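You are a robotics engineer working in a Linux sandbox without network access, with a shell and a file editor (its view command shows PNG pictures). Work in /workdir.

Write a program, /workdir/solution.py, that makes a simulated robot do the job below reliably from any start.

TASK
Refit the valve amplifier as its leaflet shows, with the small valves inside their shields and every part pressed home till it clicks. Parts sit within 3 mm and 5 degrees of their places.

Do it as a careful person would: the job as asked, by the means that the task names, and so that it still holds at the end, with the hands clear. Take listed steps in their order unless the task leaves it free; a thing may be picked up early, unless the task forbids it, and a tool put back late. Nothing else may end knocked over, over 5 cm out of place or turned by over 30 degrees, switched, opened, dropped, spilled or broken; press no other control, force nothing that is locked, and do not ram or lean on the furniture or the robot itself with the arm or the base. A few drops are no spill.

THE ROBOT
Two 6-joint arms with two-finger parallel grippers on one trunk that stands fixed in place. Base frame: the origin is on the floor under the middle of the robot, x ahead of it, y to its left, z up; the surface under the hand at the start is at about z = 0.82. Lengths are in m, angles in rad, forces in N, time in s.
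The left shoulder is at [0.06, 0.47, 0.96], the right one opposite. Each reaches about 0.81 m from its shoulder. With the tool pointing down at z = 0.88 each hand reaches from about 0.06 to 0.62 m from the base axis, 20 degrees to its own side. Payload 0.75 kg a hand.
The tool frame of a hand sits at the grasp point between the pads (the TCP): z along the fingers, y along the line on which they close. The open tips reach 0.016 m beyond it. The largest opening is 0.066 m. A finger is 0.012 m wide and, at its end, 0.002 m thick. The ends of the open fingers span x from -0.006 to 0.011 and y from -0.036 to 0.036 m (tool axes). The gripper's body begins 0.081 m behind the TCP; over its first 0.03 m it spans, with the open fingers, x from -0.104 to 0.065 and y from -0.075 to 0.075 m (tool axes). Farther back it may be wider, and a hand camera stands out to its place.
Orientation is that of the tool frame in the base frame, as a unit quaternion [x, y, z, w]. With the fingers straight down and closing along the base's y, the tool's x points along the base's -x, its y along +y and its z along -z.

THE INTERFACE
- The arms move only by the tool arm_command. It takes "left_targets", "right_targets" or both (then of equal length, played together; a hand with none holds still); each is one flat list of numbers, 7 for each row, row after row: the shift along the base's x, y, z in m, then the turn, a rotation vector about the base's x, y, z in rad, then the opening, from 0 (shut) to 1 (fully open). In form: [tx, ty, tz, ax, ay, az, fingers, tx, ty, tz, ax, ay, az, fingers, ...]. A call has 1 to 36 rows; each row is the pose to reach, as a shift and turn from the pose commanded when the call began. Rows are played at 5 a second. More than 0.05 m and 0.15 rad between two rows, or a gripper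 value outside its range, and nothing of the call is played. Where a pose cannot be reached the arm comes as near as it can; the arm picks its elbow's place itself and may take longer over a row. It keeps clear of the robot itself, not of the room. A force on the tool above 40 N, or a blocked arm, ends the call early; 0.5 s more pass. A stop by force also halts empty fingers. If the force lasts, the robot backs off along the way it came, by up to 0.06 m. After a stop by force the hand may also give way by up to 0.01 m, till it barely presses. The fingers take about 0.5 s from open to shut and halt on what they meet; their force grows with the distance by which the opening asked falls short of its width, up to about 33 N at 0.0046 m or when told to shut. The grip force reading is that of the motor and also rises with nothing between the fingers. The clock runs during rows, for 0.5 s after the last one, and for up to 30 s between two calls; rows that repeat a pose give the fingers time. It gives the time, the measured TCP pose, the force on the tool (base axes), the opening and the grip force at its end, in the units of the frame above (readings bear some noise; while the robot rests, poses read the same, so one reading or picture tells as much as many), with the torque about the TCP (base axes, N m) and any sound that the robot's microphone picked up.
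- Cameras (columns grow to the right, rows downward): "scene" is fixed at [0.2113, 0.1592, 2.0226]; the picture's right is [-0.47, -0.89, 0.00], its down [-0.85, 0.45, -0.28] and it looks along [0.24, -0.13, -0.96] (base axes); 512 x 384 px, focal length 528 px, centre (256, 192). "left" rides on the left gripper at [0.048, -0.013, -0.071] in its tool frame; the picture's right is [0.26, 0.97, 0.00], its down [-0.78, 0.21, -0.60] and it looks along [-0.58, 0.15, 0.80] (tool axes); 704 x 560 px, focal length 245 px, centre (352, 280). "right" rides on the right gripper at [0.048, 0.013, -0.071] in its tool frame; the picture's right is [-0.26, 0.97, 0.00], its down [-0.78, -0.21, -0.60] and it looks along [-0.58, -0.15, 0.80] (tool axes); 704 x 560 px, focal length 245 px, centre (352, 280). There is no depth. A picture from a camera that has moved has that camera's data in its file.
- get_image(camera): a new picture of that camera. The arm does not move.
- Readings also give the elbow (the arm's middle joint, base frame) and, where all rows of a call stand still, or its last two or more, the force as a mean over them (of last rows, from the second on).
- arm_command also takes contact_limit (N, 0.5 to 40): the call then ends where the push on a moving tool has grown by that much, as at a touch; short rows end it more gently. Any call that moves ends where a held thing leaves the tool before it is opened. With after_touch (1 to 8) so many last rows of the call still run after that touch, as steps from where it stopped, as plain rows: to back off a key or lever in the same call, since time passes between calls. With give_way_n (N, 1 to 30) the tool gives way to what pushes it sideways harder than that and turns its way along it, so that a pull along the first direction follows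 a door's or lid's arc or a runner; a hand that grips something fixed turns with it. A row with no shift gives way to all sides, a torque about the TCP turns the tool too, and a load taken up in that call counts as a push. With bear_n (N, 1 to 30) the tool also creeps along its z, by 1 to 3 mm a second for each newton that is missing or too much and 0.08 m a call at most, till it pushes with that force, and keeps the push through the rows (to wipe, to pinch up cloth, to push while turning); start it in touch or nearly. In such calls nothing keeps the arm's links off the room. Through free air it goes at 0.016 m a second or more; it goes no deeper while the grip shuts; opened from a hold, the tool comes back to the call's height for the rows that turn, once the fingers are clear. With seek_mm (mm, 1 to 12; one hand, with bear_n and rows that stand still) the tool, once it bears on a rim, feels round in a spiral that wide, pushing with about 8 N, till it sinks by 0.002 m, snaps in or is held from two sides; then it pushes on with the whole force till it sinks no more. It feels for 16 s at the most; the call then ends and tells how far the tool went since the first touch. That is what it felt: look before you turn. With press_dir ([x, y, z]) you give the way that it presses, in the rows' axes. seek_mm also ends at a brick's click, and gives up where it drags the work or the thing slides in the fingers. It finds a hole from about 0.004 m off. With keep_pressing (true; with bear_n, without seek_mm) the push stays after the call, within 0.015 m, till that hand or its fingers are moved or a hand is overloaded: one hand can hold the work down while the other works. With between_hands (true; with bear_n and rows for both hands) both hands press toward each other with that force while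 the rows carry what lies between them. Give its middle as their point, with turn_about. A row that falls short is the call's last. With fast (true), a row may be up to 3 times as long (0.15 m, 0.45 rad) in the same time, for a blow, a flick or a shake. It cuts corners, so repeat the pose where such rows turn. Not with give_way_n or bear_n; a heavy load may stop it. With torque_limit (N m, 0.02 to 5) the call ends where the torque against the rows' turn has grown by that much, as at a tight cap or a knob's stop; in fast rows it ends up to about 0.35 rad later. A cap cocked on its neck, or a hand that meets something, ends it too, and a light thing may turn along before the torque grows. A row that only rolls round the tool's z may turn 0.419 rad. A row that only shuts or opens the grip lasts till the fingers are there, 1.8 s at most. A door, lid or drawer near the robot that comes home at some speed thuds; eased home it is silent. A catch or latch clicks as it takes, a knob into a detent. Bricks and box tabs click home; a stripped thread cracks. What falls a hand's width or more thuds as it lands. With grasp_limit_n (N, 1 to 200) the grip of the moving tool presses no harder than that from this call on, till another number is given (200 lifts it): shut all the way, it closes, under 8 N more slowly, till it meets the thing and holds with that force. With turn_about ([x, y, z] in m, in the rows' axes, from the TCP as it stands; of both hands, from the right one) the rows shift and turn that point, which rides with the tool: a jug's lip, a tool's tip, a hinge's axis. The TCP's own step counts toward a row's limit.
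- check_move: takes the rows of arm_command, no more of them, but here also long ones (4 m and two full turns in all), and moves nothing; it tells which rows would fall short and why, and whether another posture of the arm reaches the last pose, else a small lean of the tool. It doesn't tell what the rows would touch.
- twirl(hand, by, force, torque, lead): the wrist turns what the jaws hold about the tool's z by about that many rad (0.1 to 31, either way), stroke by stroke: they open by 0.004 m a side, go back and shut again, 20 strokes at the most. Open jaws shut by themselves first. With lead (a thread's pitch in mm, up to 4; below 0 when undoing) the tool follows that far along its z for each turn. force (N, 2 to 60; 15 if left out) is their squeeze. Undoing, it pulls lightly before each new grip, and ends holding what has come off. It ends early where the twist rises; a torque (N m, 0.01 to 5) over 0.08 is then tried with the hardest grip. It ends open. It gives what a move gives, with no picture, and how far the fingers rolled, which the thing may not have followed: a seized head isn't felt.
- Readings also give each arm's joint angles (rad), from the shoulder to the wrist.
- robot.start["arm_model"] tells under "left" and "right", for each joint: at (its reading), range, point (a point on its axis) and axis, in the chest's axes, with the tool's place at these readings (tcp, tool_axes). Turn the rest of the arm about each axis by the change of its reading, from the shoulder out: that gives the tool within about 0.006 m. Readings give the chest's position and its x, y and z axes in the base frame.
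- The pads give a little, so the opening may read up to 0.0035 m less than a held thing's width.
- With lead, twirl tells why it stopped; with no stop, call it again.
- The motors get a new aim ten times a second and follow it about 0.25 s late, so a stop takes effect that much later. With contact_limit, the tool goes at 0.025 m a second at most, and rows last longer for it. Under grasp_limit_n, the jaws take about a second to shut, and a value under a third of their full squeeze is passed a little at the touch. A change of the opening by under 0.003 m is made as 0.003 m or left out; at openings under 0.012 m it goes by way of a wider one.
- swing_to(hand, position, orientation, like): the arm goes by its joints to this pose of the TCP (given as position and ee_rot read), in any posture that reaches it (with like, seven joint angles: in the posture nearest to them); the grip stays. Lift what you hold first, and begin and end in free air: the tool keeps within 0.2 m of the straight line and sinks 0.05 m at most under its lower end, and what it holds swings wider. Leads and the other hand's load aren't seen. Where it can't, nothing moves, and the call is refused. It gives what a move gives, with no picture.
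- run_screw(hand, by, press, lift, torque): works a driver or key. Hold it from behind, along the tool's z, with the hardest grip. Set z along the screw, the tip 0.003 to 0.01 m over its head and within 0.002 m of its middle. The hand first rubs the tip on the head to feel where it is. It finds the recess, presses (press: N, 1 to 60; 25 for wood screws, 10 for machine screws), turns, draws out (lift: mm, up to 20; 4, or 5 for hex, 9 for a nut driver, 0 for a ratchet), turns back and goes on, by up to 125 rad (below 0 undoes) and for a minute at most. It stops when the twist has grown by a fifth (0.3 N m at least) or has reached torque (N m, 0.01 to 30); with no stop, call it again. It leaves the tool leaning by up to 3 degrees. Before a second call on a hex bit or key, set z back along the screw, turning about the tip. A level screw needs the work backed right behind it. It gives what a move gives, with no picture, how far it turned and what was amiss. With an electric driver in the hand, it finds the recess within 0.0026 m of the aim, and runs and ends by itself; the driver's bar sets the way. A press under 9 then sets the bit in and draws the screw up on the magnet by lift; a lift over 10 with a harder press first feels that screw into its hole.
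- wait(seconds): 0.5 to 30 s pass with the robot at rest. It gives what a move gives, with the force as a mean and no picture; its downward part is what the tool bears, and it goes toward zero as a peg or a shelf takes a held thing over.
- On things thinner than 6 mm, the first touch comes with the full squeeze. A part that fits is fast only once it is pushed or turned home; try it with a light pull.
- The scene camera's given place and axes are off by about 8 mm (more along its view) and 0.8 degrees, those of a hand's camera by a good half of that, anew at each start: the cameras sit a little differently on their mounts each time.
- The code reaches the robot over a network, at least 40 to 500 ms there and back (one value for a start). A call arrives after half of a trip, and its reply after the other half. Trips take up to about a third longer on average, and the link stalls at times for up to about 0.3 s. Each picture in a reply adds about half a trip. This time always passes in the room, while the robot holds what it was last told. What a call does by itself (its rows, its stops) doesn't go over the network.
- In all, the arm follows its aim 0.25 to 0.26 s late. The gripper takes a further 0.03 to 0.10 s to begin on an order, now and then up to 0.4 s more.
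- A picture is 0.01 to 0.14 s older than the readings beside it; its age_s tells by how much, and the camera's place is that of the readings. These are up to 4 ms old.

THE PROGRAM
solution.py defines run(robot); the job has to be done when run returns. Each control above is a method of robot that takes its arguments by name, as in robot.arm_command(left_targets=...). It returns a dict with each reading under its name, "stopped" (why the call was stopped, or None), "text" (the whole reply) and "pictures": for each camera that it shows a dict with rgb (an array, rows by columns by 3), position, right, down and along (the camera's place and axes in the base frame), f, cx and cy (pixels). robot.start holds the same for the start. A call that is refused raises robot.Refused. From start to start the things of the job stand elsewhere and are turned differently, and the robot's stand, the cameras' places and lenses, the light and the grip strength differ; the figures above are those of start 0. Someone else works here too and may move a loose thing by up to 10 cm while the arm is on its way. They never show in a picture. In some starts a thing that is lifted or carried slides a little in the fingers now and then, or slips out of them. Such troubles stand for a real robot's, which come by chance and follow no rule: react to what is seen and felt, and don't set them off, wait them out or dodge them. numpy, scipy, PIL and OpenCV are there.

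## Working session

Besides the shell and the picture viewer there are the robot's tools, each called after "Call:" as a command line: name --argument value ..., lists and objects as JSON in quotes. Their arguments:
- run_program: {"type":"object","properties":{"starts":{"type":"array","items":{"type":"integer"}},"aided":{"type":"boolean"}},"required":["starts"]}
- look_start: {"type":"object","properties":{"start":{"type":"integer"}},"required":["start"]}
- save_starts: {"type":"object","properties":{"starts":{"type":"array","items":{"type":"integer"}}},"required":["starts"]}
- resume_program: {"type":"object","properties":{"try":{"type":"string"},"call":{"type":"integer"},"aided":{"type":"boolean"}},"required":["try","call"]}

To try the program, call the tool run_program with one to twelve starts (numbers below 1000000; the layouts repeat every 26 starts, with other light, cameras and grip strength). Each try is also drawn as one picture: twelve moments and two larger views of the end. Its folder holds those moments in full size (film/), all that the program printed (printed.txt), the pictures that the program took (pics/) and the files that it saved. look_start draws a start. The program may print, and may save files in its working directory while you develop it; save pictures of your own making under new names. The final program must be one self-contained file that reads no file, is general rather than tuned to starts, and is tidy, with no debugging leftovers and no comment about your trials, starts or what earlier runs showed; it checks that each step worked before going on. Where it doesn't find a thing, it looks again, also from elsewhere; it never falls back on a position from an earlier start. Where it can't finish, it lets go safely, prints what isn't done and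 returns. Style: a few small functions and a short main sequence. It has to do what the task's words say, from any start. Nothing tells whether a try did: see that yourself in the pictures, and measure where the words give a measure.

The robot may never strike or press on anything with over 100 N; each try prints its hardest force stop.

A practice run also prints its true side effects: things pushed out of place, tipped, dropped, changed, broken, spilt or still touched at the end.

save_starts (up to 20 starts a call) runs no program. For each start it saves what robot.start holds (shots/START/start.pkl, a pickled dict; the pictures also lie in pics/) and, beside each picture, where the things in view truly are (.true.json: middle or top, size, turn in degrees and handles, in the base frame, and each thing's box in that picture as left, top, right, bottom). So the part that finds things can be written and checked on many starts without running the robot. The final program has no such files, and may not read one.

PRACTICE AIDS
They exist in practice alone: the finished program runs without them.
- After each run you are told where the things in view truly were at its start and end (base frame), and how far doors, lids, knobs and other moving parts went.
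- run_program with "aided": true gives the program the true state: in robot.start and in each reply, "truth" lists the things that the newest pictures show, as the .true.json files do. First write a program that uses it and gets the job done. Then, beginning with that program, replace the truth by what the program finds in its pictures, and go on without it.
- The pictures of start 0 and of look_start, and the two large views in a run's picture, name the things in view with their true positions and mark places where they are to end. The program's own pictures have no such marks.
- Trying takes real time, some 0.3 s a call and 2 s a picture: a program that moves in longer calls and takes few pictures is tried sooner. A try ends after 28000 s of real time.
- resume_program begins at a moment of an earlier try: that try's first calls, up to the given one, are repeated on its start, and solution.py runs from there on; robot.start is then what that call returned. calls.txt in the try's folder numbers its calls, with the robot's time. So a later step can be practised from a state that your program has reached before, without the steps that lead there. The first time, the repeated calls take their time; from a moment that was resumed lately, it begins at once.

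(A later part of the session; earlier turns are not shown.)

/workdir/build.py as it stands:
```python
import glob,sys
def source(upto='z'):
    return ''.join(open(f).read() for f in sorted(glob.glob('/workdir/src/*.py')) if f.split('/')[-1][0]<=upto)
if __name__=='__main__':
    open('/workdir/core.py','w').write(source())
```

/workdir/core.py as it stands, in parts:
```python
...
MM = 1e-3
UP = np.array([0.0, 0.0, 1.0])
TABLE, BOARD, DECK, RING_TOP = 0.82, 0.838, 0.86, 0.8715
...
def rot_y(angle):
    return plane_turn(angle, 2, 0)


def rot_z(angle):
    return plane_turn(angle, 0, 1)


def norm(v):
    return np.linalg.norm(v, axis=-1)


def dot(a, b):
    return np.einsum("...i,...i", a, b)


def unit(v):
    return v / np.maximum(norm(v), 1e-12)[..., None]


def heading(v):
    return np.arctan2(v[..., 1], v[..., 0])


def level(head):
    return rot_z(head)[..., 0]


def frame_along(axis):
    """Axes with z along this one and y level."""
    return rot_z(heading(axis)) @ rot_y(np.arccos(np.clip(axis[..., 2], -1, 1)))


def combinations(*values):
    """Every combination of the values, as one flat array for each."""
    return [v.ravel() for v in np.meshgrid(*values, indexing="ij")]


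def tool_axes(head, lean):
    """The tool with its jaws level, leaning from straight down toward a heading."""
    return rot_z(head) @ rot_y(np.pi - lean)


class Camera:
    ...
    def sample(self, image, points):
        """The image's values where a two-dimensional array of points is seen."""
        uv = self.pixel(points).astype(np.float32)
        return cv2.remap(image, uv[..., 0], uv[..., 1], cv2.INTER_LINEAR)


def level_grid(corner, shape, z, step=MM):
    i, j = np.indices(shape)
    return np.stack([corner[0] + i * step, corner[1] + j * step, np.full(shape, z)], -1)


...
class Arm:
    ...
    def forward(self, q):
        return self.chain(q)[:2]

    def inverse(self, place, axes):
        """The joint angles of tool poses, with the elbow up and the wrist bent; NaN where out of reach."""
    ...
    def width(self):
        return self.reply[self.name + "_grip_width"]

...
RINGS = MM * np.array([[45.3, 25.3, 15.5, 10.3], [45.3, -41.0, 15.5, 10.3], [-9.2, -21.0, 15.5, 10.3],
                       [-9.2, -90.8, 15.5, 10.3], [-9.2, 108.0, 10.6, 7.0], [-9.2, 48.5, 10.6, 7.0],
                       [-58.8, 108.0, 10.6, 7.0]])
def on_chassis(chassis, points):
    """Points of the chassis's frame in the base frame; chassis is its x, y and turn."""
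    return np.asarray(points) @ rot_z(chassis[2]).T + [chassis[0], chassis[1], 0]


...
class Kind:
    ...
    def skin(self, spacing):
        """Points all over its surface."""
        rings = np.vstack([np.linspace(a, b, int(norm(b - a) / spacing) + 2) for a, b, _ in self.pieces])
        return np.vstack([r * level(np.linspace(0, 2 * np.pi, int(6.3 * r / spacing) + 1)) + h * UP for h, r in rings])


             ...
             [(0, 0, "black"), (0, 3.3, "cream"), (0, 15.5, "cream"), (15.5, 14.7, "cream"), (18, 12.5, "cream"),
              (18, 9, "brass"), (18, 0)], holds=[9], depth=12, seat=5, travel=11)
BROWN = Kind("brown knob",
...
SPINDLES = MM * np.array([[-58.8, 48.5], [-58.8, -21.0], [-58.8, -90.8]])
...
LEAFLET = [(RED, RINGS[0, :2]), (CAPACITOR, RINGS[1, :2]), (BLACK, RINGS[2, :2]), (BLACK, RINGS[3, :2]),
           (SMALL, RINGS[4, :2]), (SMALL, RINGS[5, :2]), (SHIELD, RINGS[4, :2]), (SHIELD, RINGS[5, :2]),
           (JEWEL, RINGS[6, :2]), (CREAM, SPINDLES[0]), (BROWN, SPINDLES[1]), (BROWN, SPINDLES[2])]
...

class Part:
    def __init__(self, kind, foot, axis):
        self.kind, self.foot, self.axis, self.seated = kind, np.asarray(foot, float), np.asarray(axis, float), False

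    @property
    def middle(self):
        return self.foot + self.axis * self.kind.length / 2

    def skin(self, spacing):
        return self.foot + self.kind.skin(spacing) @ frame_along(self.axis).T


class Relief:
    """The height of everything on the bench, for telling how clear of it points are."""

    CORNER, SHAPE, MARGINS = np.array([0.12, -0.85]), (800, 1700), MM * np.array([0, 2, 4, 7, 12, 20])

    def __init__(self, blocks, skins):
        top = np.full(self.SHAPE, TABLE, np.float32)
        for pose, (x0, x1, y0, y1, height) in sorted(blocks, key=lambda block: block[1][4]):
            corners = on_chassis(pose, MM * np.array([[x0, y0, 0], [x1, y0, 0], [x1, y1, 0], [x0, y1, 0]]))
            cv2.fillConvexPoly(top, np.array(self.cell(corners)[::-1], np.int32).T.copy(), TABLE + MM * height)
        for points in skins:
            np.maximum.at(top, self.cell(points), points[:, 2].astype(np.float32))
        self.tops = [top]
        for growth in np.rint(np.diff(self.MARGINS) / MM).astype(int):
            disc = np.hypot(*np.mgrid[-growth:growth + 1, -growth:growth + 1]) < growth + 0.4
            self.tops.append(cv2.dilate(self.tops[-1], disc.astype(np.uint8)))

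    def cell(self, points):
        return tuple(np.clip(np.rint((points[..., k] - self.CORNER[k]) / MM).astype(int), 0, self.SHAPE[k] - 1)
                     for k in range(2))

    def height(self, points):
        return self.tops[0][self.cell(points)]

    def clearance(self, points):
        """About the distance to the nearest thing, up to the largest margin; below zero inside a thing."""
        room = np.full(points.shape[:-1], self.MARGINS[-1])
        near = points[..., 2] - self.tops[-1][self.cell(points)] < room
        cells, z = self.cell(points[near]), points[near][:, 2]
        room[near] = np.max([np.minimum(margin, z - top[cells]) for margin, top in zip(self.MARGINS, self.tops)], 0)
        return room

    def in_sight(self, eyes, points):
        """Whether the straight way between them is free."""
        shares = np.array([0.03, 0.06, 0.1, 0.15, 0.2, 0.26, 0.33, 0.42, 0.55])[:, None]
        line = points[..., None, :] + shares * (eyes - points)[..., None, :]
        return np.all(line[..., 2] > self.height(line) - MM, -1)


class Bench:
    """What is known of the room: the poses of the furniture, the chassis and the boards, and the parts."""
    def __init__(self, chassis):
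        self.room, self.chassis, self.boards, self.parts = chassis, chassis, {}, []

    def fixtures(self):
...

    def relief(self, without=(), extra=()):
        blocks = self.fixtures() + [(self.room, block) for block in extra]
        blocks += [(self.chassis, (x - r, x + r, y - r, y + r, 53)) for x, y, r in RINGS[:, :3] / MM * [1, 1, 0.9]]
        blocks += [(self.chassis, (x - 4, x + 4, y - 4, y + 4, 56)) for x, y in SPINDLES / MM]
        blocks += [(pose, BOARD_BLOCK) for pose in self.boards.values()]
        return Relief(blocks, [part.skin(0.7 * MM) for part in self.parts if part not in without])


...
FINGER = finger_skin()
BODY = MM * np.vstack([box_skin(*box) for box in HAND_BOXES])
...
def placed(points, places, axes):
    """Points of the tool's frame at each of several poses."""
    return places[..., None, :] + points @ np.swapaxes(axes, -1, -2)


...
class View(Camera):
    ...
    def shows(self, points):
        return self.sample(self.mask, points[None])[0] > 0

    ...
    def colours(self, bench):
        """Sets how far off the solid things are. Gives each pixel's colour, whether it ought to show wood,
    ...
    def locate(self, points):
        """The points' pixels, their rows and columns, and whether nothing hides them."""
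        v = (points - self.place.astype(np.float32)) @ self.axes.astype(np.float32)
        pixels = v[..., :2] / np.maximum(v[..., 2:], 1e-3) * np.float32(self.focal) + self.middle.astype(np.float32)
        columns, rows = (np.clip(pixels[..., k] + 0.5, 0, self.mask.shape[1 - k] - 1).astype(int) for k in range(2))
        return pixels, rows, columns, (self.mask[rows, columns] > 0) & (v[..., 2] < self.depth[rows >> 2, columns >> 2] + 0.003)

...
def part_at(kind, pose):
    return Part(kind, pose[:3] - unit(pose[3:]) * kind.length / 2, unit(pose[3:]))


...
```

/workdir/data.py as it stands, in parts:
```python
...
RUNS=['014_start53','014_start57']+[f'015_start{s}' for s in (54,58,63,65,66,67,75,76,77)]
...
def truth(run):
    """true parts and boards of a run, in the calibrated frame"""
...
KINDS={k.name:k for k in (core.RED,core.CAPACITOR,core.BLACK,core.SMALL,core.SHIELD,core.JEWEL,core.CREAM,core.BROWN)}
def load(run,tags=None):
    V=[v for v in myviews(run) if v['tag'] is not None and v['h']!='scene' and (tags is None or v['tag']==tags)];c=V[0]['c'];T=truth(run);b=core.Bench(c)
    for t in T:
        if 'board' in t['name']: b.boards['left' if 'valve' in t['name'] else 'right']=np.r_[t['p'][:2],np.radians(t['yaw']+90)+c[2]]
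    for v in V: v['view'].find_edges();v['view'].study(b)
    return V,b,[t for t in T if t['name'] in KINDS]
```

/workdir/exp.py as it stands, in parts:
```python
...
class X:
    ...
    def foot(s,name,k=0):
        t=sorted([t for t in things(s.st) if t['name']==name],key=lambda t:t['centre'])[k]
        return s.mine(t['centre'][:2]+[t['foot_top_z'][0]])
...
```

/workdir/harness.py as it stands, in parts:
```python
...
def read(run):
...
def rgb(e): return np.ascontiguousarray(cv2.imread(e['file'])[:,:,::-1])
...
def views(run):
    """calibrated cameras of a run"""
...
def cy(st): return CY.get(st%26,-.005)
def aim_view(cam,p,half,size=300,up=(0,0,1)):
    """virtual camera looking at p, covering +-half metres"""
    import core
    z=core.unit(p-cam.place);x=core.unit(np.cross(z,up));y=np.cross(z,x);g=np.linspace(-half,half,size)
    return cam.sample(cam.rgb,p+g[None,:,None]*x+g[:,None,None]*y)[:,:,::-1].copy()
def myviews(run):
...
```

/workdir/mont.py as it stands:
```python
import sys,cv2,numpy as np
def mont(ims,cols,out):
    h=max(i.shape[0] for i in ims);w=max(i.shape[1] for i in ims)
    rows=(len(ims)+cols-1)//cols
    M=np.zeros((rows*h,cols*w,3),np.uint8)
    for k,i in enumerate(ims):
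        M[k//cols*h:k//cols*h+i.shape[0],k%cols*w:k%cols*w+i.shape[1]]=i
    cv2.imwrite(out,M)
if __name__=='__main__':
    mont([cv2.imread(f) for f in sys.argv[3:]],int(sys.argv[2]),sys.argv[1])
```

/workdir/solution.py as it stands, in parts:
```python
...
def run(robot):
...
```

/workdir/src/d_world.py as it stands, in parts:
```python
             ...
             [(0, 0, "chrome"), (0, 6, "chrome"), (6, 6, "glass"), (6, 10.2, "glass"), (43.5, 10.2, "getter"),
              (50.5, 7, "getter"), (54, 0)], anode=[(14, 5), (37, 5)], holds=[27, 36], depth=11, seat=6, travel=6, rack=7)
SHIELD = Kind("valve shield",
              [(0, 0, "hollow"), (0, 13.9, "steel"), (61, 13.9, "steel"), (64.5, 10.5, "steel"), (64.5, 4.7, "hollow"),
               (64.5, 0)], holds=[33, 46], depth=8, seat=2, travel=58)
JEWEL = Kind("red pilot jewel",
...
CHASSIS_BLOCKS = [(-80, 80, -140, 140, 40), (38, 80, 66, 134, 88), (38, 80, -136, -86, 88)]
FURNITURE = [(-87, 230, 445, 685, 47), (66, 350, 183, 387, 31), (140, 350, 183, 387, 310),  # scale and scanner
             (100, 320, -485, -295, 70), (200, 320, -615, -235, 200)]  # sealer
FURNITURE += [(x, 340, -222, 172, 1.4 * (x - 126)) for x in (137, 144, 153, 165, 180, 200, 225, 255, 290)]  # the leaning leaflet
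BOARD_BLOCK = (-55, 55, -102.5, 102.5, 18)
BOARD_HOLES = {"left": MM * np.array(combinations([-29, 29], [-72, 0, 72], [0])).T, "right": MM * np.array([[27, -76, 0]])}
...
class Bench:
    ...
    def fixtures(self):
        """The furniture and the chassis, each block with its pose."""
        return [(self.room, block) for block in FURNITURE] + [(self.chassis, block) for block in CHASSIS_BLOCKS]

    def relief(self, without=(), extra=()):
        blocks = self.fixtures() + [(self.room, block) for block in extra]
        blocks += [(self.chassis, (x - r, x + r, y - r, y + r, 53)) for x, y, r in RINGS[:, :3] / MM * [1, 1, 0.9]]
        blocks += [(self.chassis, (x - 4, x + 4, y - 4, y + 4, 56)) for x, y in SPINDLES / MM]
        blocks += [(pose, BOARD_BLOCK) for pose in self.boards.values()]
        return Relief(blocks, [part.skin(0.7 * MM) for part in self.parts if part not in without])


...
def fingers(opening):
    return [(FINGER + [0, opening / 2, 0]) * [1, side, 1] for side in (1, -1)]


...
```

```bash
cd /workdir && python - <<'E'
s=open('src/d_world.py').read()
a=s.index('class Relief:');b=s.index('    def in_sight')
s=s[:a]+'''class Relief:
    """The height of everything on the bench, for telling how clear of it points are."""

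    CORNER, SHAPE, UNIT = np.array([0.0, -0.85]), (920, 1700), 0.1 * MM
    MARGINS = MM * np.array([0, 1, 2, 4, 7, 12, 20])

    def __init__(self, blocks, skins):
        top = np.zeros(self.SHAPE, np.int16)
        for pose, (x0, x1, y0, y1, height) in sorted(blocks, key=lambda block: block[1][4]):
            corners = on_chassis(pose, MM * np.array([[x0, y0, 0], [x1, y0, 0], [x1, y1, 0], [x0, y1, 0]]))
            cv2.fillConvexPoly(top, np.array(self.cell(corners)[::-1], np.int32).T.copy(), MM * height / self.UNIT)
        for points in skins:
            np.maximum.at(top, self.cell(points), np.int16((points[:, 2] - TABLE) / self.UNIT))
        self.tops = [top]
        for growth in np.rint(np.diff(self.MARGINS) / MM).astype(int):
            disc = np.hypot(*np.mgrid[-growth:growth + 1, -growth:growth + 1]) < growth + 0.4
            self.tops.append(cv2.dilate(self.tops[-1], disc.astype(np.uint8)))

    def cell(self, points):
        return tuple(np.clip(np.rint((points[..., k] - self.CORNER[k]) / MM).astype(int), 0, self.SHAPE[k] - 1)
                     for k in range(2))

    def height(self, points, grown=0):
        return TABLE + self.UNIT * self.tops[grown][self.cell(points)]

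    def clearance(self, points):
        """About the distance to the nearest thing, up to the largest margin; below zero inside a thing."""
        room = np.full(points.shape[:-1], self.MARGINS[-1])
        near = points[..., 2] - self.height(points, -1) < room
        cells, z = self.cell(points[near]), points[near][:, 2] - TABLE
        room[near] = np.max([np.minimum(margin, z - self.UNIT * top[cells])
                             for margin, top in zip(self.MARGINS, self.tops)], 0)
        return room

'''+s[b:]
s=s.replace('''    def relief(self, without=(), extra=()):''','''    def relief(self, without=(), extra=(), skins=()):''')
s=s.replace("if part not in without])","if part not in without] + list(skins))")
s=s.replace("holds=[9], depth=12","holds=[9, 11], depth=12")
s=s.replace("for a, b, _ in self.pieces])\n        return","for a, b, material in self.pieces\n                           if material != \"anode\"])\n        return")
s=s.replace('''class Part:
    def __init__(self, kind, foot, axis):
        self.kind, self.foot, self.axis, self.seated = kind, np.asarray(foot, float), np.asarray(axis, float), False
''','''class Part:
    """A part at a pose: the middle of its foot, and the direction from there to its top."""

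    def __init__(self, kind, foot, axis):
        self.kind, self.foot, self.axis = kind, np.asarray(foot, float), np.asarray(axis, float)

    def carried(self, place, axes):
        """From a tool's frame into the base frame."""
        return Part(self.kind, place + axes @ self.foot, axes @ self.axis)

    def within(self, place, axes):
        return self.carried(-place @ axes, axes.T)
''')
s=s.replace('''        self.room, self.chassis, self.boards, self.parts = chassis, chassis, {}, []
''','''        self.room, self.chassis, self.boards, self.parts, self.done = chassis, chassis, {}, [], []

    def seat(self, step):
        """The part of a step of the leaflet, at its place."""
        kind, place = LEAFLET[step]
        return Part(kind, on_chassis(self.chassis, [*place, kind.seat]), UP)

    def all_parts(self):
        return self.parts + [self.seat(step) for step in self.done]
''')
s=s.replace("for part in self.parts if part not in without]","for part in self.all_parts() if part not in without]")
open('src/d_world.py','w').write(s)
E
cat > src/h_plan.py <<'E'


# ---------------------------------------------------------------- planning how to hold a part

PAD_MIDDLE = np.array([2.5 * MM, 0, 0])
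GAPS = ((4.5 * MM, 0), (2.5 * MM, 1.5))  # between an open finger and the part, each with its cost
SPINS = np.radians(np.arange(0, 360, 10))
MOVE_COST = 3


def width_across(held):
    """How wide a part is between the jaws."""
    return held.kind.length if abs(held.axis[1]) > 0.7 else 2 * held.kind.radius


@functools.cache
def grips(kind):
    """The ways to hold a kind of part, each as its pose in the tool's frame."""
    ways = [(rot_y(angle) @ UP, height) for angle in SPINS for height in kind.holds]
    ways += [(np.array([0.0, side, 0]), kind.length / 2) for side in (1, -1) if kind.length < 2 * kind.radius]
    return [Part(kind, PAD_MIDDLE + kind.depth * UP - height * axis, axis) for axis, height in ways]


def tool_poses(helds, target, spins):
    """The tool's places and axes that bring each held part to the target, for each spin about its axis."""
    frames = frame_along(np.array([held.axis for held in helds]))
    axes = (frame_along(target.axis) @ rot_z(spins)) @ np.swapaxes(frames, 1, 2)[:, None]
    return target.foot - dot(axes, np.array([held.foot for held in helds])[:, None, None]), axes


def crowding(room):
    return np.interp(room / MM, [0, 1, 2, 4, 7, 12], [9, 6, 3.5, 1.4, 0.4, 0], np.inf)


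def finger_cost(relief, places, axes, openings):
    """Fingertips may come close to what is under them, but want room to their sides."""
    points = np.concatenate([placed(FINGER * [1, side, 1], places + side * openings[:, None] / 2 * axes[..., 1], axes)
                             for side in (1, -1)], 1)
    over = (points[..., 2] - relief.height(points)).min(1)
    return crowding(relief.clearance(points + 5 * MM * UP).min(1)) + np.interp(over / MM, [0.5, 3], [1, 0], np.inf)


def hand_cost(arm, relief, places, axes, openings, lift):
    """For tool poses: the joint angles, the best of the openings, and how awkward each is."""
    q = arm.inverse(places, axes)
    ok = abs(arm.inverse(places + lift, axes) - q).max(1) < 0.7
    cost, opening, (_, _, elbow, twist, wrist, roll) = np.full(len(q), np.inf), np.zeros(len(q)), q[ok].T
    places, axes = places[ok], axes[ok]
    finger = np.array([finger_cost(relief, places, axes, width[ok]) + extra for width, extra in openings])
    opening[ok] = np.choose(finger.argmin(0), [width[ok] for width, _ in openings])
    cost[ok] = (finger.min(0) + np.interp(elbow, [0.45, 0.9], [1.5, 0]) + 0.15 * (abs(twist) + abs(roll))
                + np.interp(wrist, [0.2, 0.55, 1.7, 2.1], [1.2, 0, 0, 1]) + 1 + axes[:, 2, 2])
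    free = np.isfinite(cost[ok])
    cost[np.isfinite(cost)] += crowding(relief.clearance(placed(BODY * [1, arm.side, 1], places[free], axes[free])).min(1) - 5 * MM)
    return q, opening, cost


class Holds:
    """For each way to hold a part at a pose: the arm's best joint angles, the opening, and the cost."""

    def __init__(self, arm, relief, helds, target, lift):
        places, axes = tool_poses(helds, target, SPINS)
        widths = np.repeat([width_across(held) for held in helds], len(SPINS))
        rated = hand_cost(arm, relief, places.reshape(-1, 3), axes.reshape(-1, 3, 3),
                          [(widths + 2 * gap, extra) for gap, extra in GAPS], lift * UP)
        best = rated[2].reshape(len(helds), -1).argmin(1) + len(SPINS) * np.arange(len(helds))
        self.q, self.opening, self.cost = (values[best] for values in rated)


def lift_from(part):
    """How far a part has to go straight up to be free."""
    if part.axis[2] > 0.9 and part.foot[2] > DECK:
        return part.kind.travel + 0.012
    return part.kind.rack * (part.axis[2] > 0.9) + 0.012


def stopovers(bench, relief, kind):
    """Poses on the free table in front, where a part can be set down to be taken anew."""
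    poses = []
    for y in (0, 0.17, -0.17):
        spots = np.array(combinations(bench.room[0] - np.array([0.19, 0.22, 0.26]), y + np.array([0, 0.04, -0.04]), [0])).T
        around = spots[:, None] + np.vstack([radius * level(SPINS) for radius in (0, 0.025, 0.05)])
        for spot in spots[relief.height(around, -1).max(1) < TABLE + MM][:1]:
            poses.append(Part(kind, spot + TABLE * UP, UP))
            poses += [Part(kind, spot + (TABLE + kind.radius) * UP - kind.length / 2 * axis, axis)
                      for axis in level(np.arange(8) * np.pi / 4)]
    return poses


def plan_move(arms, bench, part, goal):
    """The cheapest way to bring a part to its goal: the cost, and the arm, grip and pose of its first leg."""
    relief, helds = bench.relief(without=[part]), grips(part.kind)

    def costs(pose):
        return np.concatenate([Holds(arm, relief, helds, pose, lift_from(pose)).cost for arm in arms])

    poses, table = [goal], [costs(goal)]
    start = costs(part)
    if np.isfinite(start.min()) and (start + table[0]).min() > start.min() + table[0].min() + MOVE_COST:
        poses += stopovers(bench, relief, part.kind)
        table += [costs(pose) for pose in poses[1:]]
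    table = np.array(table)
    legs = (table[:, None] + table).min(2) + MOVE_COST
    to_go = np.r_[0, legs[1:, 0]]
    for _ in range(2):
        to_go = np.minimum(to_go, (legs + to_go).min(1))
    total = start + table + to_go[:, None] + MOVE_COST
    pose, choice = np.unravel_index(np.argmin(total), total.shape)
    return total.min(), arms[choice // len(helds)], helds[choice % len(helds)], poses[pose]
E
python build.py; cat > tplan.py <<'E'
from data import *
from core import *
G=pickle.load(open('v/found.pkl','rb'));F=pickle.load(open('v/fits.pkl','rb'))
def one(run):
    V=views(run);arms=list(V[-1]['arms'].values());b=Bench(V[0]['c']);t0=time.time()
    for t in truth(run):
        if 'board' in t['name']: b.boards['left' if 'valve' in t['name'] else 'right']=np.r_[t['p'][:2],np.radians(t['yaw']+90)+b.room[2]]
    for g in G[run]:
        if norm(g['e'])>5: g=[f for f in F[run] if f['name']==g['name']][0]
        b.parts.append(part_at(KINDS[g['name']],np.r_[g['mid'],g['axis']]))
    o=f'{run[-2:]} L{int(run[-2:])%26} cy{cy(int(run[-2:]))*1000:.0f}:'
    for step,(k,_) in enumerate(LEAFLET):
        goal=b.seat(step);p=min([p for p in b.parts if p.kind is k],key=lambda p:plan_move(arms,b,p,goal)[0]) if sum(p.kind is k for p in b.parts)>1 else [p for p in b.parts if p.kind is k][0]
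        o+=' '+k.name[:3]+k.name.split()[1][0]+'['
        for n in range(5):
            c,a,h,to=plan_move(arms,b,p,goal);b.parts.remove(p)
            if not np.isfinite(c): o+=f'XXX {((p.middle-[*b.room[:2],.82])*1000).round()}';break
            o+=(f'{c:.0f} ' if n==0 else '')+f"{a.name[0]}{np.degrees(np.arctan2(h.axis[0],-h.axis[2])):.0f}{'F' if abs(h.axis[1])>.5 else ''}"
            if to is goal: break
            o+='|' if to.axis[2]>.5 else '_';p=to;b.parts.append(p)
        o+=']';b.done.append(step)
    print(o,round(time.time()-t0),flush=True)
import multiprocessing
multiprocessing.Pool(2).map(one,RUNS,1)
E
python tplan.py
```

```text
53 L1 cy-5: redv[4 l-50] bluc[7 l-10|r-50] blav[4 l-50] blav[6 l-10|r-30] smav[3 l-20] smav[XXX [-102.  283.   10.]] vals[XXX [ -36. -156.   14.]] vals[XXX [ 124. -197.   14.]] redp[7 r-10|l-20] crek[4 r-40] brok[4 r-30] brok[6 r-50] 10
57 L5 cy-5: redv[4 l-50] bluc[7 l0|r-50] blav[4 l-50] blav[6 l-10|r-30] smav[3 l-20] smav[4 l-30] vals[7 r-70] vals[5 r-80] redp[7 r-10|l-10] crek[9 r-140_l-60] brok[5 r-70] brok[10 r-140_r-60] 26
54 L2 cy95: redv[4 l-40] bluc[5 l-50] blav[3 l-30] blav[4 l-50] smav[3 l-10] smav[8 l-70] vals[8 r50|l-10] vals[9 r40|l-20] redp[7 r-20|l-10] crek[6 r-10|l-10] brok[5 r-50] brok[4 r-30] 18
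58 L6 cy-5: redv[4 l-50] bluc[7 l-10|r-40] blav[4 l-50] blav[6 l-20|r-30] smav[4 l-30] smav[7 l-70] vals[9 r-100_l60] vals[6 r70] redp[XXX [ -36. -391.    9.]] crek[8 r-100_r-70] brok[4 r-30] brok[4 r-10] 18
63 L11 cy-5: redv[4 l-50] bluc[7 l0|r-50] blav[4 l-50] blav[6 l-10|r-30] smav[3 l-20] smav[XXX [-79. 413.  10.]] vals[7 r-10|l-20] vals[5 r60] redp[13 r-90_r-70] crek[4 r-40] brok[10 r-140_r-50] brok[12 r-140_r-50] 28
65 L13 cy-105: redv[7 l-10|r-40] bluc[6 l-10|r-30] blav[5 r-50] blav[6 r-60] smav[4 l-40] smav[5 l-60] vals[5 r60] vals[5 r60] redp[5 r-30] crek[10 r-140_r-60] brok[4 r-10] brok[10 r-140_r-60] 17
66 L14 cy-105: redv[7 l-10|r-40] bluc[7 l-20|r-30] blav[6 l-80] blav[6 l-30|r-10] smav[4 l-40] smav[5 l-60] vals[5 r-40] vals[7 r70] redp[5 r-30] crek[13 r180F_r-50] brok[4 r-10] brok[4 r-10] 17
67 L15 cy-5: redv[4 l-50] bluc[7 l-10|r-50] blav[4 l-50] blav[6 l-20|r-30] smav[3 l-20] smav[8 l-80] vals[7 r-20|l-30] vals[5 r60] redp[7 r-10|l-10] crek[5 r-50] brok[7 r40] brok[10 r-140_r-50] 22
75 L23 cy-55: redv[6 l-60] bluc[7 l-10|r-40] blav[5 l-60] blav[6 l-10|r-20] smav[4 l-30] smav[4 l-50] vals[5 r-70] vals[6 r-80] redp[9 r-70] crek[5 r-70] brok[10 r-140_l-60] brok[10 r-140_r-50] 19
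77 L25 cy-105: redv[7 l-10|r-40] bluc[6 l-10|r-30] blav[4 r-40] blav[5 r-50] smav[4 l-40] smav[6 l-80] vals[4 r-40] vals[XXX [ -25. -158.   14.]] redp[5 r-30] crek[3 r-20] brok[4 r-10] brok[4 r-10] 9
76 L24 cy-5: redv[4 l-50] bluc[7 l-10|r-50] blav[4 l-50] blav[6 l-20|r-30] smav[3 l-20] smav[XXX [-71. 393.  10.]] vals[7 r-20|l-30] vals[XXX [ 100. -158.   14.]] redp[7 r-10|l-10] crek[4 r-40] brok[4 r-30] brok[10 r-140_r-50] 20
```

```bash
cd /workdir && cat > t.py <<'E'
from data import *
from core import *
from mont import mont
ims=[]
for st,p in((53,[-102,283,10]),(53,[-36,-156,14]),(53,[124,-197,14]),(58,[-36,-391,9]),(63,[-79,413,10]),(76,[-71,393,10]),(76,[100,-158,14]),(77,[-25,-158,14])):
    run=[r for r in RUNS if r.endswith(str(st))][0];V=[v for v in myviews(run) if v['tag'] is not None and v['h']!='scene'];p=np.r_[V[0]['c'][:2],.82]+np.array(p)*MM
    W=sorted([v['view'] for v in V if v['view'].shows(p[None])[0]],key=lambda w:-unit(w.place-p)[2]+norm(w.place-p))[:2]
    for w in W:
        G=level_grid(p[:2]-.06,(240,240),p[2],.0005);im=w.sample(w.rgb,G)[::-1,::-1,::-1];ims.append((255*(im/255.)**.7).astype(np.uint8))
mont(ims[::2]+ims[1::2],8,'v/a.png')
E
python t.py
```

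```text
(no output)
```

View /workdir/v/a.png

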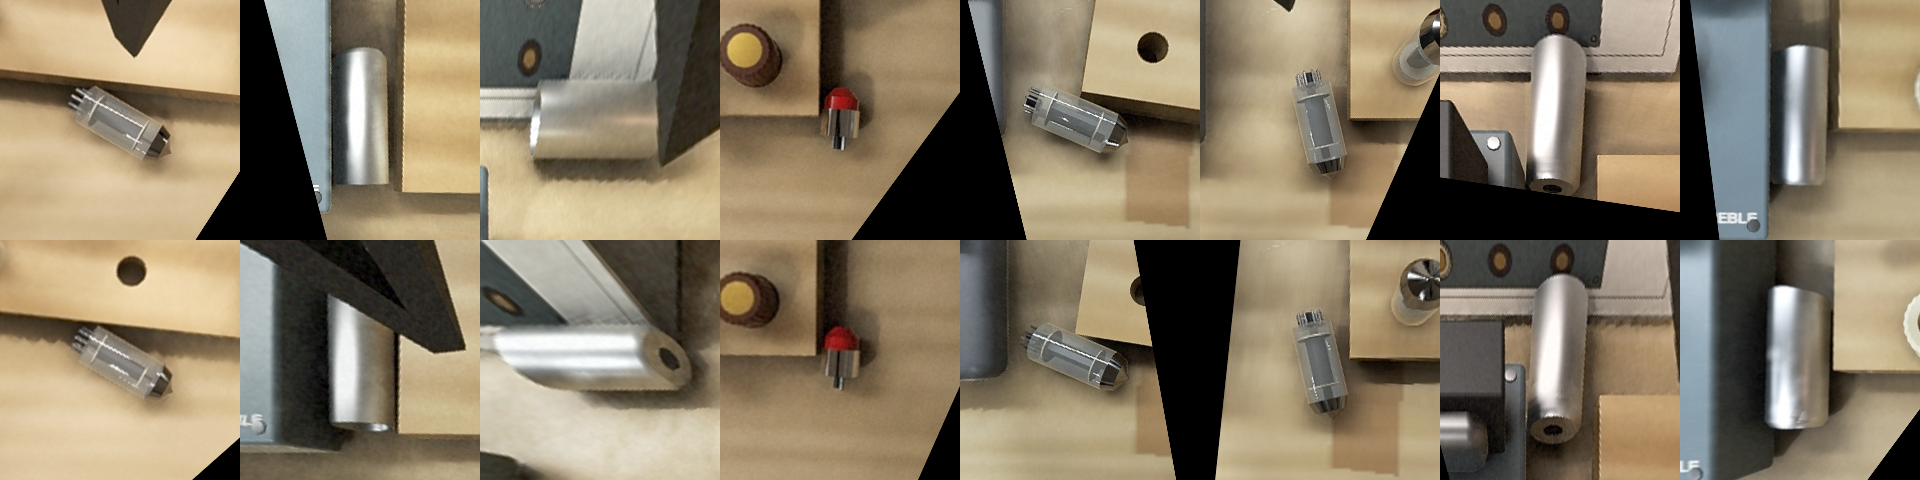

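```bash
cd /workdir && sed -i 's/holds=\[27, 36\]/holds=[17, 27, 38]/; s/holds=\[33, 46\]/holds=[16, 33, 48]/' src/d_world.py && cat >> src/h_plan.py <<'E'


def grip_cost(arms, relief, part):
    return min(Holds(arm, relief, grips(part.kind)[::2], part, lift_from(part)).cost.min() for arm in arms)


def pushing_poses(arm, part, way):
    """Poses of the shut hand just behind a part, for pushing it this way."""
    head, lean, roll, rise = combinations(np.arange(-1.2, 1.3, 0.4), np.arange(0, 1.1, 0.15), SPINS[::3], [-0.4, 0.1, 0.5])
    axes = tool_axes(heading(part.middle - arm.shoulder) + head, lean) @ rot_z(roll)
    near = np.isfinite(arm.inverse(part.middle - 0.02 * (way + axes[..., 2]), axes)[:, 0])
    axes, rise, skin = axes[near], rise[near], part.skin(2 * MM)
    tips = np.vstack(fingers(0)) @ np.swapaxes(axes, 1, 2)
    half_height = np.ptp(skin[:, 2]) / 2
    places = part.middle + (np.minimum(rise * half_height, 0.008) - tips[..., 2].min(1))[:, None] * UP
    places -= (axes[..., 2] * 0.012 + axes @ PAD_MIDDLE) * [1, 1, 0]
    band = skin[abs((skin - part.middle) @ np.cross(UP, way)) < 0.008]
    levels = np.linspace(band[:, 2].min(), band[:, 2].max(), 12)
    back = np.interp(tips[..., 2] + places[:, 2:], levels, [(band[band[:, 2] >= z] @ way).min() for z in levels], right=9)
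    return places - (((tips + places[:, None]) @ way - back).max(1) + 3 * MM)[:, None] * way, axes, 3 * np.maximum(rise, 0)


def plan_push(arms, bench, part):
    """The cheapest push that brings a part to where it can be gripped: cost, arm, first pose and shift."""
    relief, best = bench.relief(without=[part]), (np.inf, None, None, None)
    core = part.middle + (part.skin(3 * MM) - part.middle) * 0.85
    for way in level(heading(part.axis) + np.arange(12) * np.pi / 6):
        swept = core + np.arange(0.005, 0.126, 0.005)[:, None, None] * way
        free = 0.005 * np.sum(np.cumprod(np.all(swept[..., 2] > relief.height(swept), 1)))
        lengths = [length for length in (0.025, 0.045, 0.07, 0.095, 0.12) if length <= free]
        for arm in arms if lengths else ():
            places, axes, cost = pushing_poses(arm, part, way)
            shut, gone = [(np.zeros(len(places)), 0)], 0
            q, _, worst = hand_cost(arm, relief, places, axes, shut, 0.02 * UP)
            for length in lengths:
                for gone in np.arange(gone + 0.012, length + 0.004, 0.012):
                    alive = worst + cost < best[0]
                    worst[alive] = np.maximum(worst[alive], hand_cost(
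                        arm, relief, places[alive] + gone * way, axes[alive], [(shut[0][0][alive], 0)], -gone * way)[2])
                total = np.min(worst + cost, initial=np.inf) + 15 * length
                if total < best[0]:
                    total += grip_cost(arms, relief, Part(part.kind, part.foot + length * way, part.axis))
                if total < best[0]:
                    best = (total, arm, q[np.argmin(worst + cost)], (length + 3 * MM) * way)
    return best
E
python - <<'E'
s=open('/workdir/tplan.py').read()
s=s.replace('''            c,a,h,to=plan_move(arms,b,p,goal);b.parts.remove(p)
''','''            gc=grip_cost(arms,b.relief(without=[p]),p)
            if gc>6:
                t1=time.time();c,a,q,sh=plan_push(arms,b,p);o+=f'(g{gc:.0f} push {c:.0f} t{time.time()-t1:.0f}'
                if c<gc:
                    A=a.forward(q)[1];o+=f' {a.name[0]} {(sh[:2]*1000).round()} lean {np.degrees(np.arccos(-A[2,2])):.0f}';b.parts.remove(p);p=Part(k,p.foot+sh,p.axis);b.parts.append(p)
                o+=')'
            c,a,h,to=plan_move(arms,b,p,goal);b.parts.remove(p)
''').replace("map(one,RUNS,1)","map(one,[r for r in RUNS if r[-2:] in '53 58 63 76 77 75'],1)").replace("print(o,","print(' '.join(x for x in o.replace('] ',']\\n').replace(']\\nlean','] lean').split('\\n') if '(' in x or 'XX' in x or ':' in x),")
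open('/workdir/tplan.py','w').write(s)
E
python build.py; python tplan.py
```

```text
53 L1 cy-5: redv[4 l-50] vals[(ginf push 2 t1 r [-73.  -1.] lean 26)8 r-90_l70] vals[(ginf push inf t0)XXX [ 124. -197.   14.]] 17
58 L6 cy-5: redv[4 l-50] redp[(ginf push 2 t1 r [ 14. -24.] lean 52)6 r-80] 27
75 L23 cy-55: redv[6 l-60] 24
63 L11 cy-5: redv[4 l-50] smav[(ginf push 4 t1 l [-38. -29.] lean 43)5 l-70] 35
77 L25 cy-105: redv[7 l-10|r-40] vals[(ginf push 2 t1 r [-73.   1.] lean 26)5 r70] 11
76 L24 cy-5: redv[4 l-50] smav[(ginf push 1 t2 l [-27.  -6.] lean 17)5 l-70] vals[(ginf push inf t0)XXX [ 100. -158.   14.]] 26
```

```bash
cd /workdir && cat > t.py <<'E'
from data import *
from core import *
from mont import mont
ims=[]
for run in RUNS[1:11:2]+RUNS[:1]:
    V=[v for v in myviews(run) if v['h']!='scene'];c=V[0]['c'];b=Bench(c);W=[v['view'] for v in V]
    def patch(x0,ang,y=np.arange(-215,160,2.),s=np.arange(10,110,2.)):
        S,Y=np.meshgrid(s,y,indexing='ij');return on_chassis(c,MM*np.stack([x0+S*np.cos(ang),Y,820+S*np.sin(ang)],-1))
    G=[cv2.GaussianBlur(np.log(w.rgb.mean(2).astype(np.float32)+8),(0,0),1.) for w in W];G=[g-cv2.GaussianBlur(g,(0,0),8) for g in G]
    for w in W: w.colours(b)
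    def sc(p):
        P=patch(*p);M=np.array([w.locate(P-[.03,0,0])[3] for w in W]);I=np.array([w.sample(g,P) for w,g in zip(W,G)]).clip(-.3,.3)*M
        return ((I.sum(0)**2-(I**2).sum(0))).sum()/ (M.sum(0)*(M.sum(0)-1)).sum()
    P=np.array(combinations(np.arange(118,150,4.),np.radians(np.arange(46,70,3.)))).T;p=P[np.argmax([sc(p) for p in P])]
    P=p+np.array(combinations(np.arange(-3,4,1.),np.radians(np.arange(-2,3,1.)))).T;p=P[np.argmax([sc(p) for p in P])]
    print(run,p[0],np.degrees(p[1]))
    Q=patch(*p,y=np.arange(-260,200,.5),s=np.arange(-20,60,.5));I=np.array([w.sample(w.rgb,Q) for w in W]);M=np.array([w.locate(Q-[.03,0,0])[3] for w in W])
    ims.append(np.ma.median(np.ma.masked_array(I,np.repeat(~M[...,None],3,-1)),0).filled(0).astype(np.uint8)[::-1,::-1,::-1])
mont(ims[:4],1,'v/a.png')
E
time python t.py
```

```text
014_start57 127.0 58.00000000000001
015_start58 128.0 59.00000000000001
015_start65 126.0 57.00000000000001
015_start67 127.0 57.00000000000001
015_start76 127.0 58.00000000000001
014_start53 134.0 59.00000000000001
real	0m37.495s
user	0m35.565s
sys	0m1.225s
```

View /workdir/v/a.png

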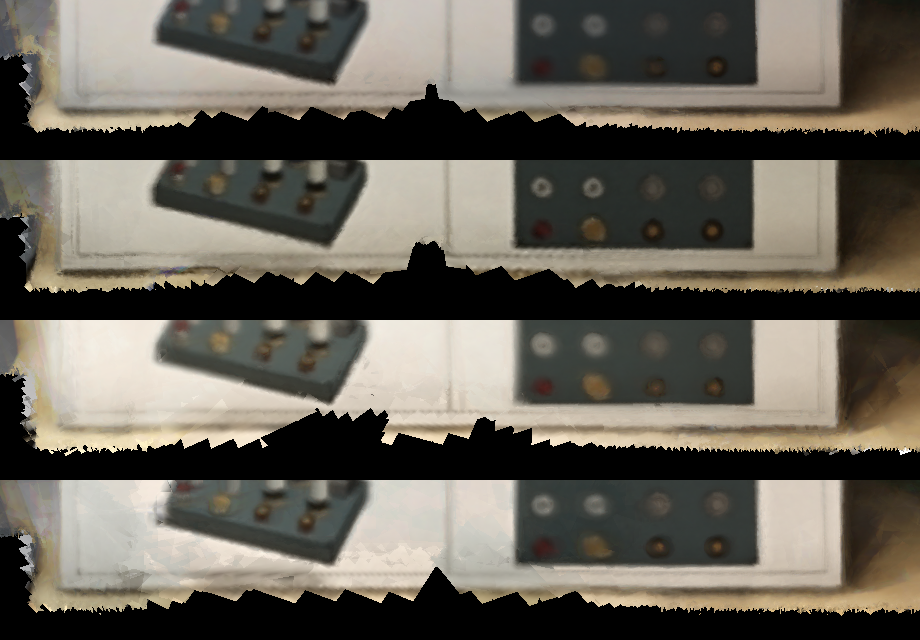

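```bash
cd /workdir && python - <<'E'
s=open('src/d_world.py').read()
a=s.index("FURNITURE += [(x, 340");b=s.index("BOARD_BLOCK =")
s=s[:a]+'''LEAFLET_BLOCK, LEAFLET_SLOPE = (126, 340, -222, 172, 1), 1.6
'''+s[b:]
s=s.replace('''        return [(self.room, block) for block in FURNITURE] + [(self.chassis, block) for block in CHASSIS_BLOCKS]
''','''        return ([(self.room, block) for block in FURNITURE + [LEAFLET_BLOCK]]
                + [(self.chassis, block) for block in CHASSIS_BLOCKS])

    def leaflet_steps(self):
        """The leaning leaflet as blocks. It stands behind any part that touches it."""
        foot, end, right, left, _ = LEAFLET_BLOCK
        for part in self.parts:
            x, y, z = (part.skin(3 * MM) - [*self.room[:2], TABLE]).T / MM
            foot = np.max((x - z / LEAFLET_SLOPE)[(y > right) & (y < left)], initial=foot)
        return [(x, end, right, left, LEAFLET_SLOPE * (x + 1 - foot)) for x in np.arange(foot, end - 50, 2)]
''')
s=s.replace("for block in extra]","for block in [*self.leaflet_steps(), *extra]]")
open('src/d_world.py','w').write(s)
s=open('src/h_plan.py').read()
s=s.replace('''    return [Part(kind, PAD_MIDDLE + kind.depth * UP - height * axis, axis) for axis, height in ways]
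''','''    return [Part(kind, PAD_MIDDLE + depth * UP - height * axis, axis) for depth in (kind.depth, BY_THE_TIPS)
            for axis, height in ways]
''')
s=s.replace("MOVE_COST = 3\n","BY_THE_TIPS = 14.5 * MM  # the depth of a grip for tight places\nMOVE_COST = 3\n")
s=s.replace('''        return np.concatenate([Holds(arm, relief, helds, pose, lift_from(pose)).cost for arm in arms])
''','''        weak = np.repeat([0, np.inf if pose is goal else 1.5], len(helds) // 2)
        return np.concatenate([Holds(arm, relief, helds, pose, lift_from(pose)).cost + weak for arm in arms])
''')
s=s.replace('''    return min(Holds(arm, relief, grips(part.kind)[::2], part, lift_from(part)).cost.min() for arm in arms)
''','''    helds = grips(part.kind)
    weak = np.repeat([0, 3], len(helds) // 2)
    return min(np.min(Holds(arm, relief, helds, part, lift_from(part)).cost + weak) for arm in arms)
''')
open('src/h_plan.py','w').write(s)
s=open('tplan.py').read()
s=s.replace("if gc>6:","if gc>4:").replace("else ''}\"","else ''}{'T' if grips(k).index(h)>=len(grips(k))//2 else ''}\"")
open('tplan.py','w').write(s)
E
python build.py; python tplan.py
```

```text
58 L6 cy-5: redv[4 l-50] redp[(ginf push 2 t2 r [ 14. -24.] lean 52)6 r-80] 56
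53 L1 cy-5: redv[4 l-50] smav[(g5 push 2 t3 l [ 1. 73.] lean 17)6 l-70] vals[(g7 push 8 t1)15 r-90T_l70] vals[(ginf push 2 t3 r [-73.  -1.] lean 26)7 r-70] 67
75 L23 cy-55: redv[6 l-60] 56
63 L11 cy-5: redv[4 l-50] smav[(ginf push 4 t2 l [-22. -17.] lean 43)5 l-60] 77
77 L25 cy-105: redv[7 l-10|r-40] vals[(ginf push 2 t2 r [-73.   1.] lean 26)5 r70] 26
76 L24 cy-5: redv[4 l-50] smav[(g7 push 1 t4 l [-27.  -6.] lean 17)5 l-70] vals[(g12 push inf t0)20 r110T_r70] 78
```

```bash
cd /workdir && cat > t.py <<'E'
from data import *
from core import *
from mont import mont
ims=[]
V=[v for v in myviews('015_start54') if v['h']!='scene'];c=V[0]['c']
for p,lines in((np.r_[SPINDLES[1],.868],[(0,3),(16,3),(0,6),(3,6)]),(np.r_[RINGS[2,:2],.868],[(0,15.5),(11.5,15.5),(11.5,10.3)]),(np.r_[RINGS[6,:2],.868],[(0,10.6),(11.5,10.6),(11.5,7)])):
    p=on_chassis(c,p);W=sorted([v['view'] for v in V if v['view'].shows(p[None])[0]],key=lambda w:norm(w.place-p))
    for w in W[0:6:2]:
        z=unit(p-w.place);x=unit(np.cross(z,UP));y=np.cross(z,x);im=aim_view(w,p,.025,300)
        for h,r in lines:
            P=np.r_[p[:2],DECK+h*MM]+r*MM*level(np.arange(0,6.28,.3));d=P-w.place;P=w.place+d*(norm(p-w.place)/(d@z))[:,None]-p
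            for q in P: cv2.circle(im,(int((q@x/.025+1)*150),int((q@y/.025+1)*150)),1,(0,0,255),-1)
        ims.append(im)
mont(ims[:8],4,'v/a.png')
E
python t.py
```

```text
(no output)
```

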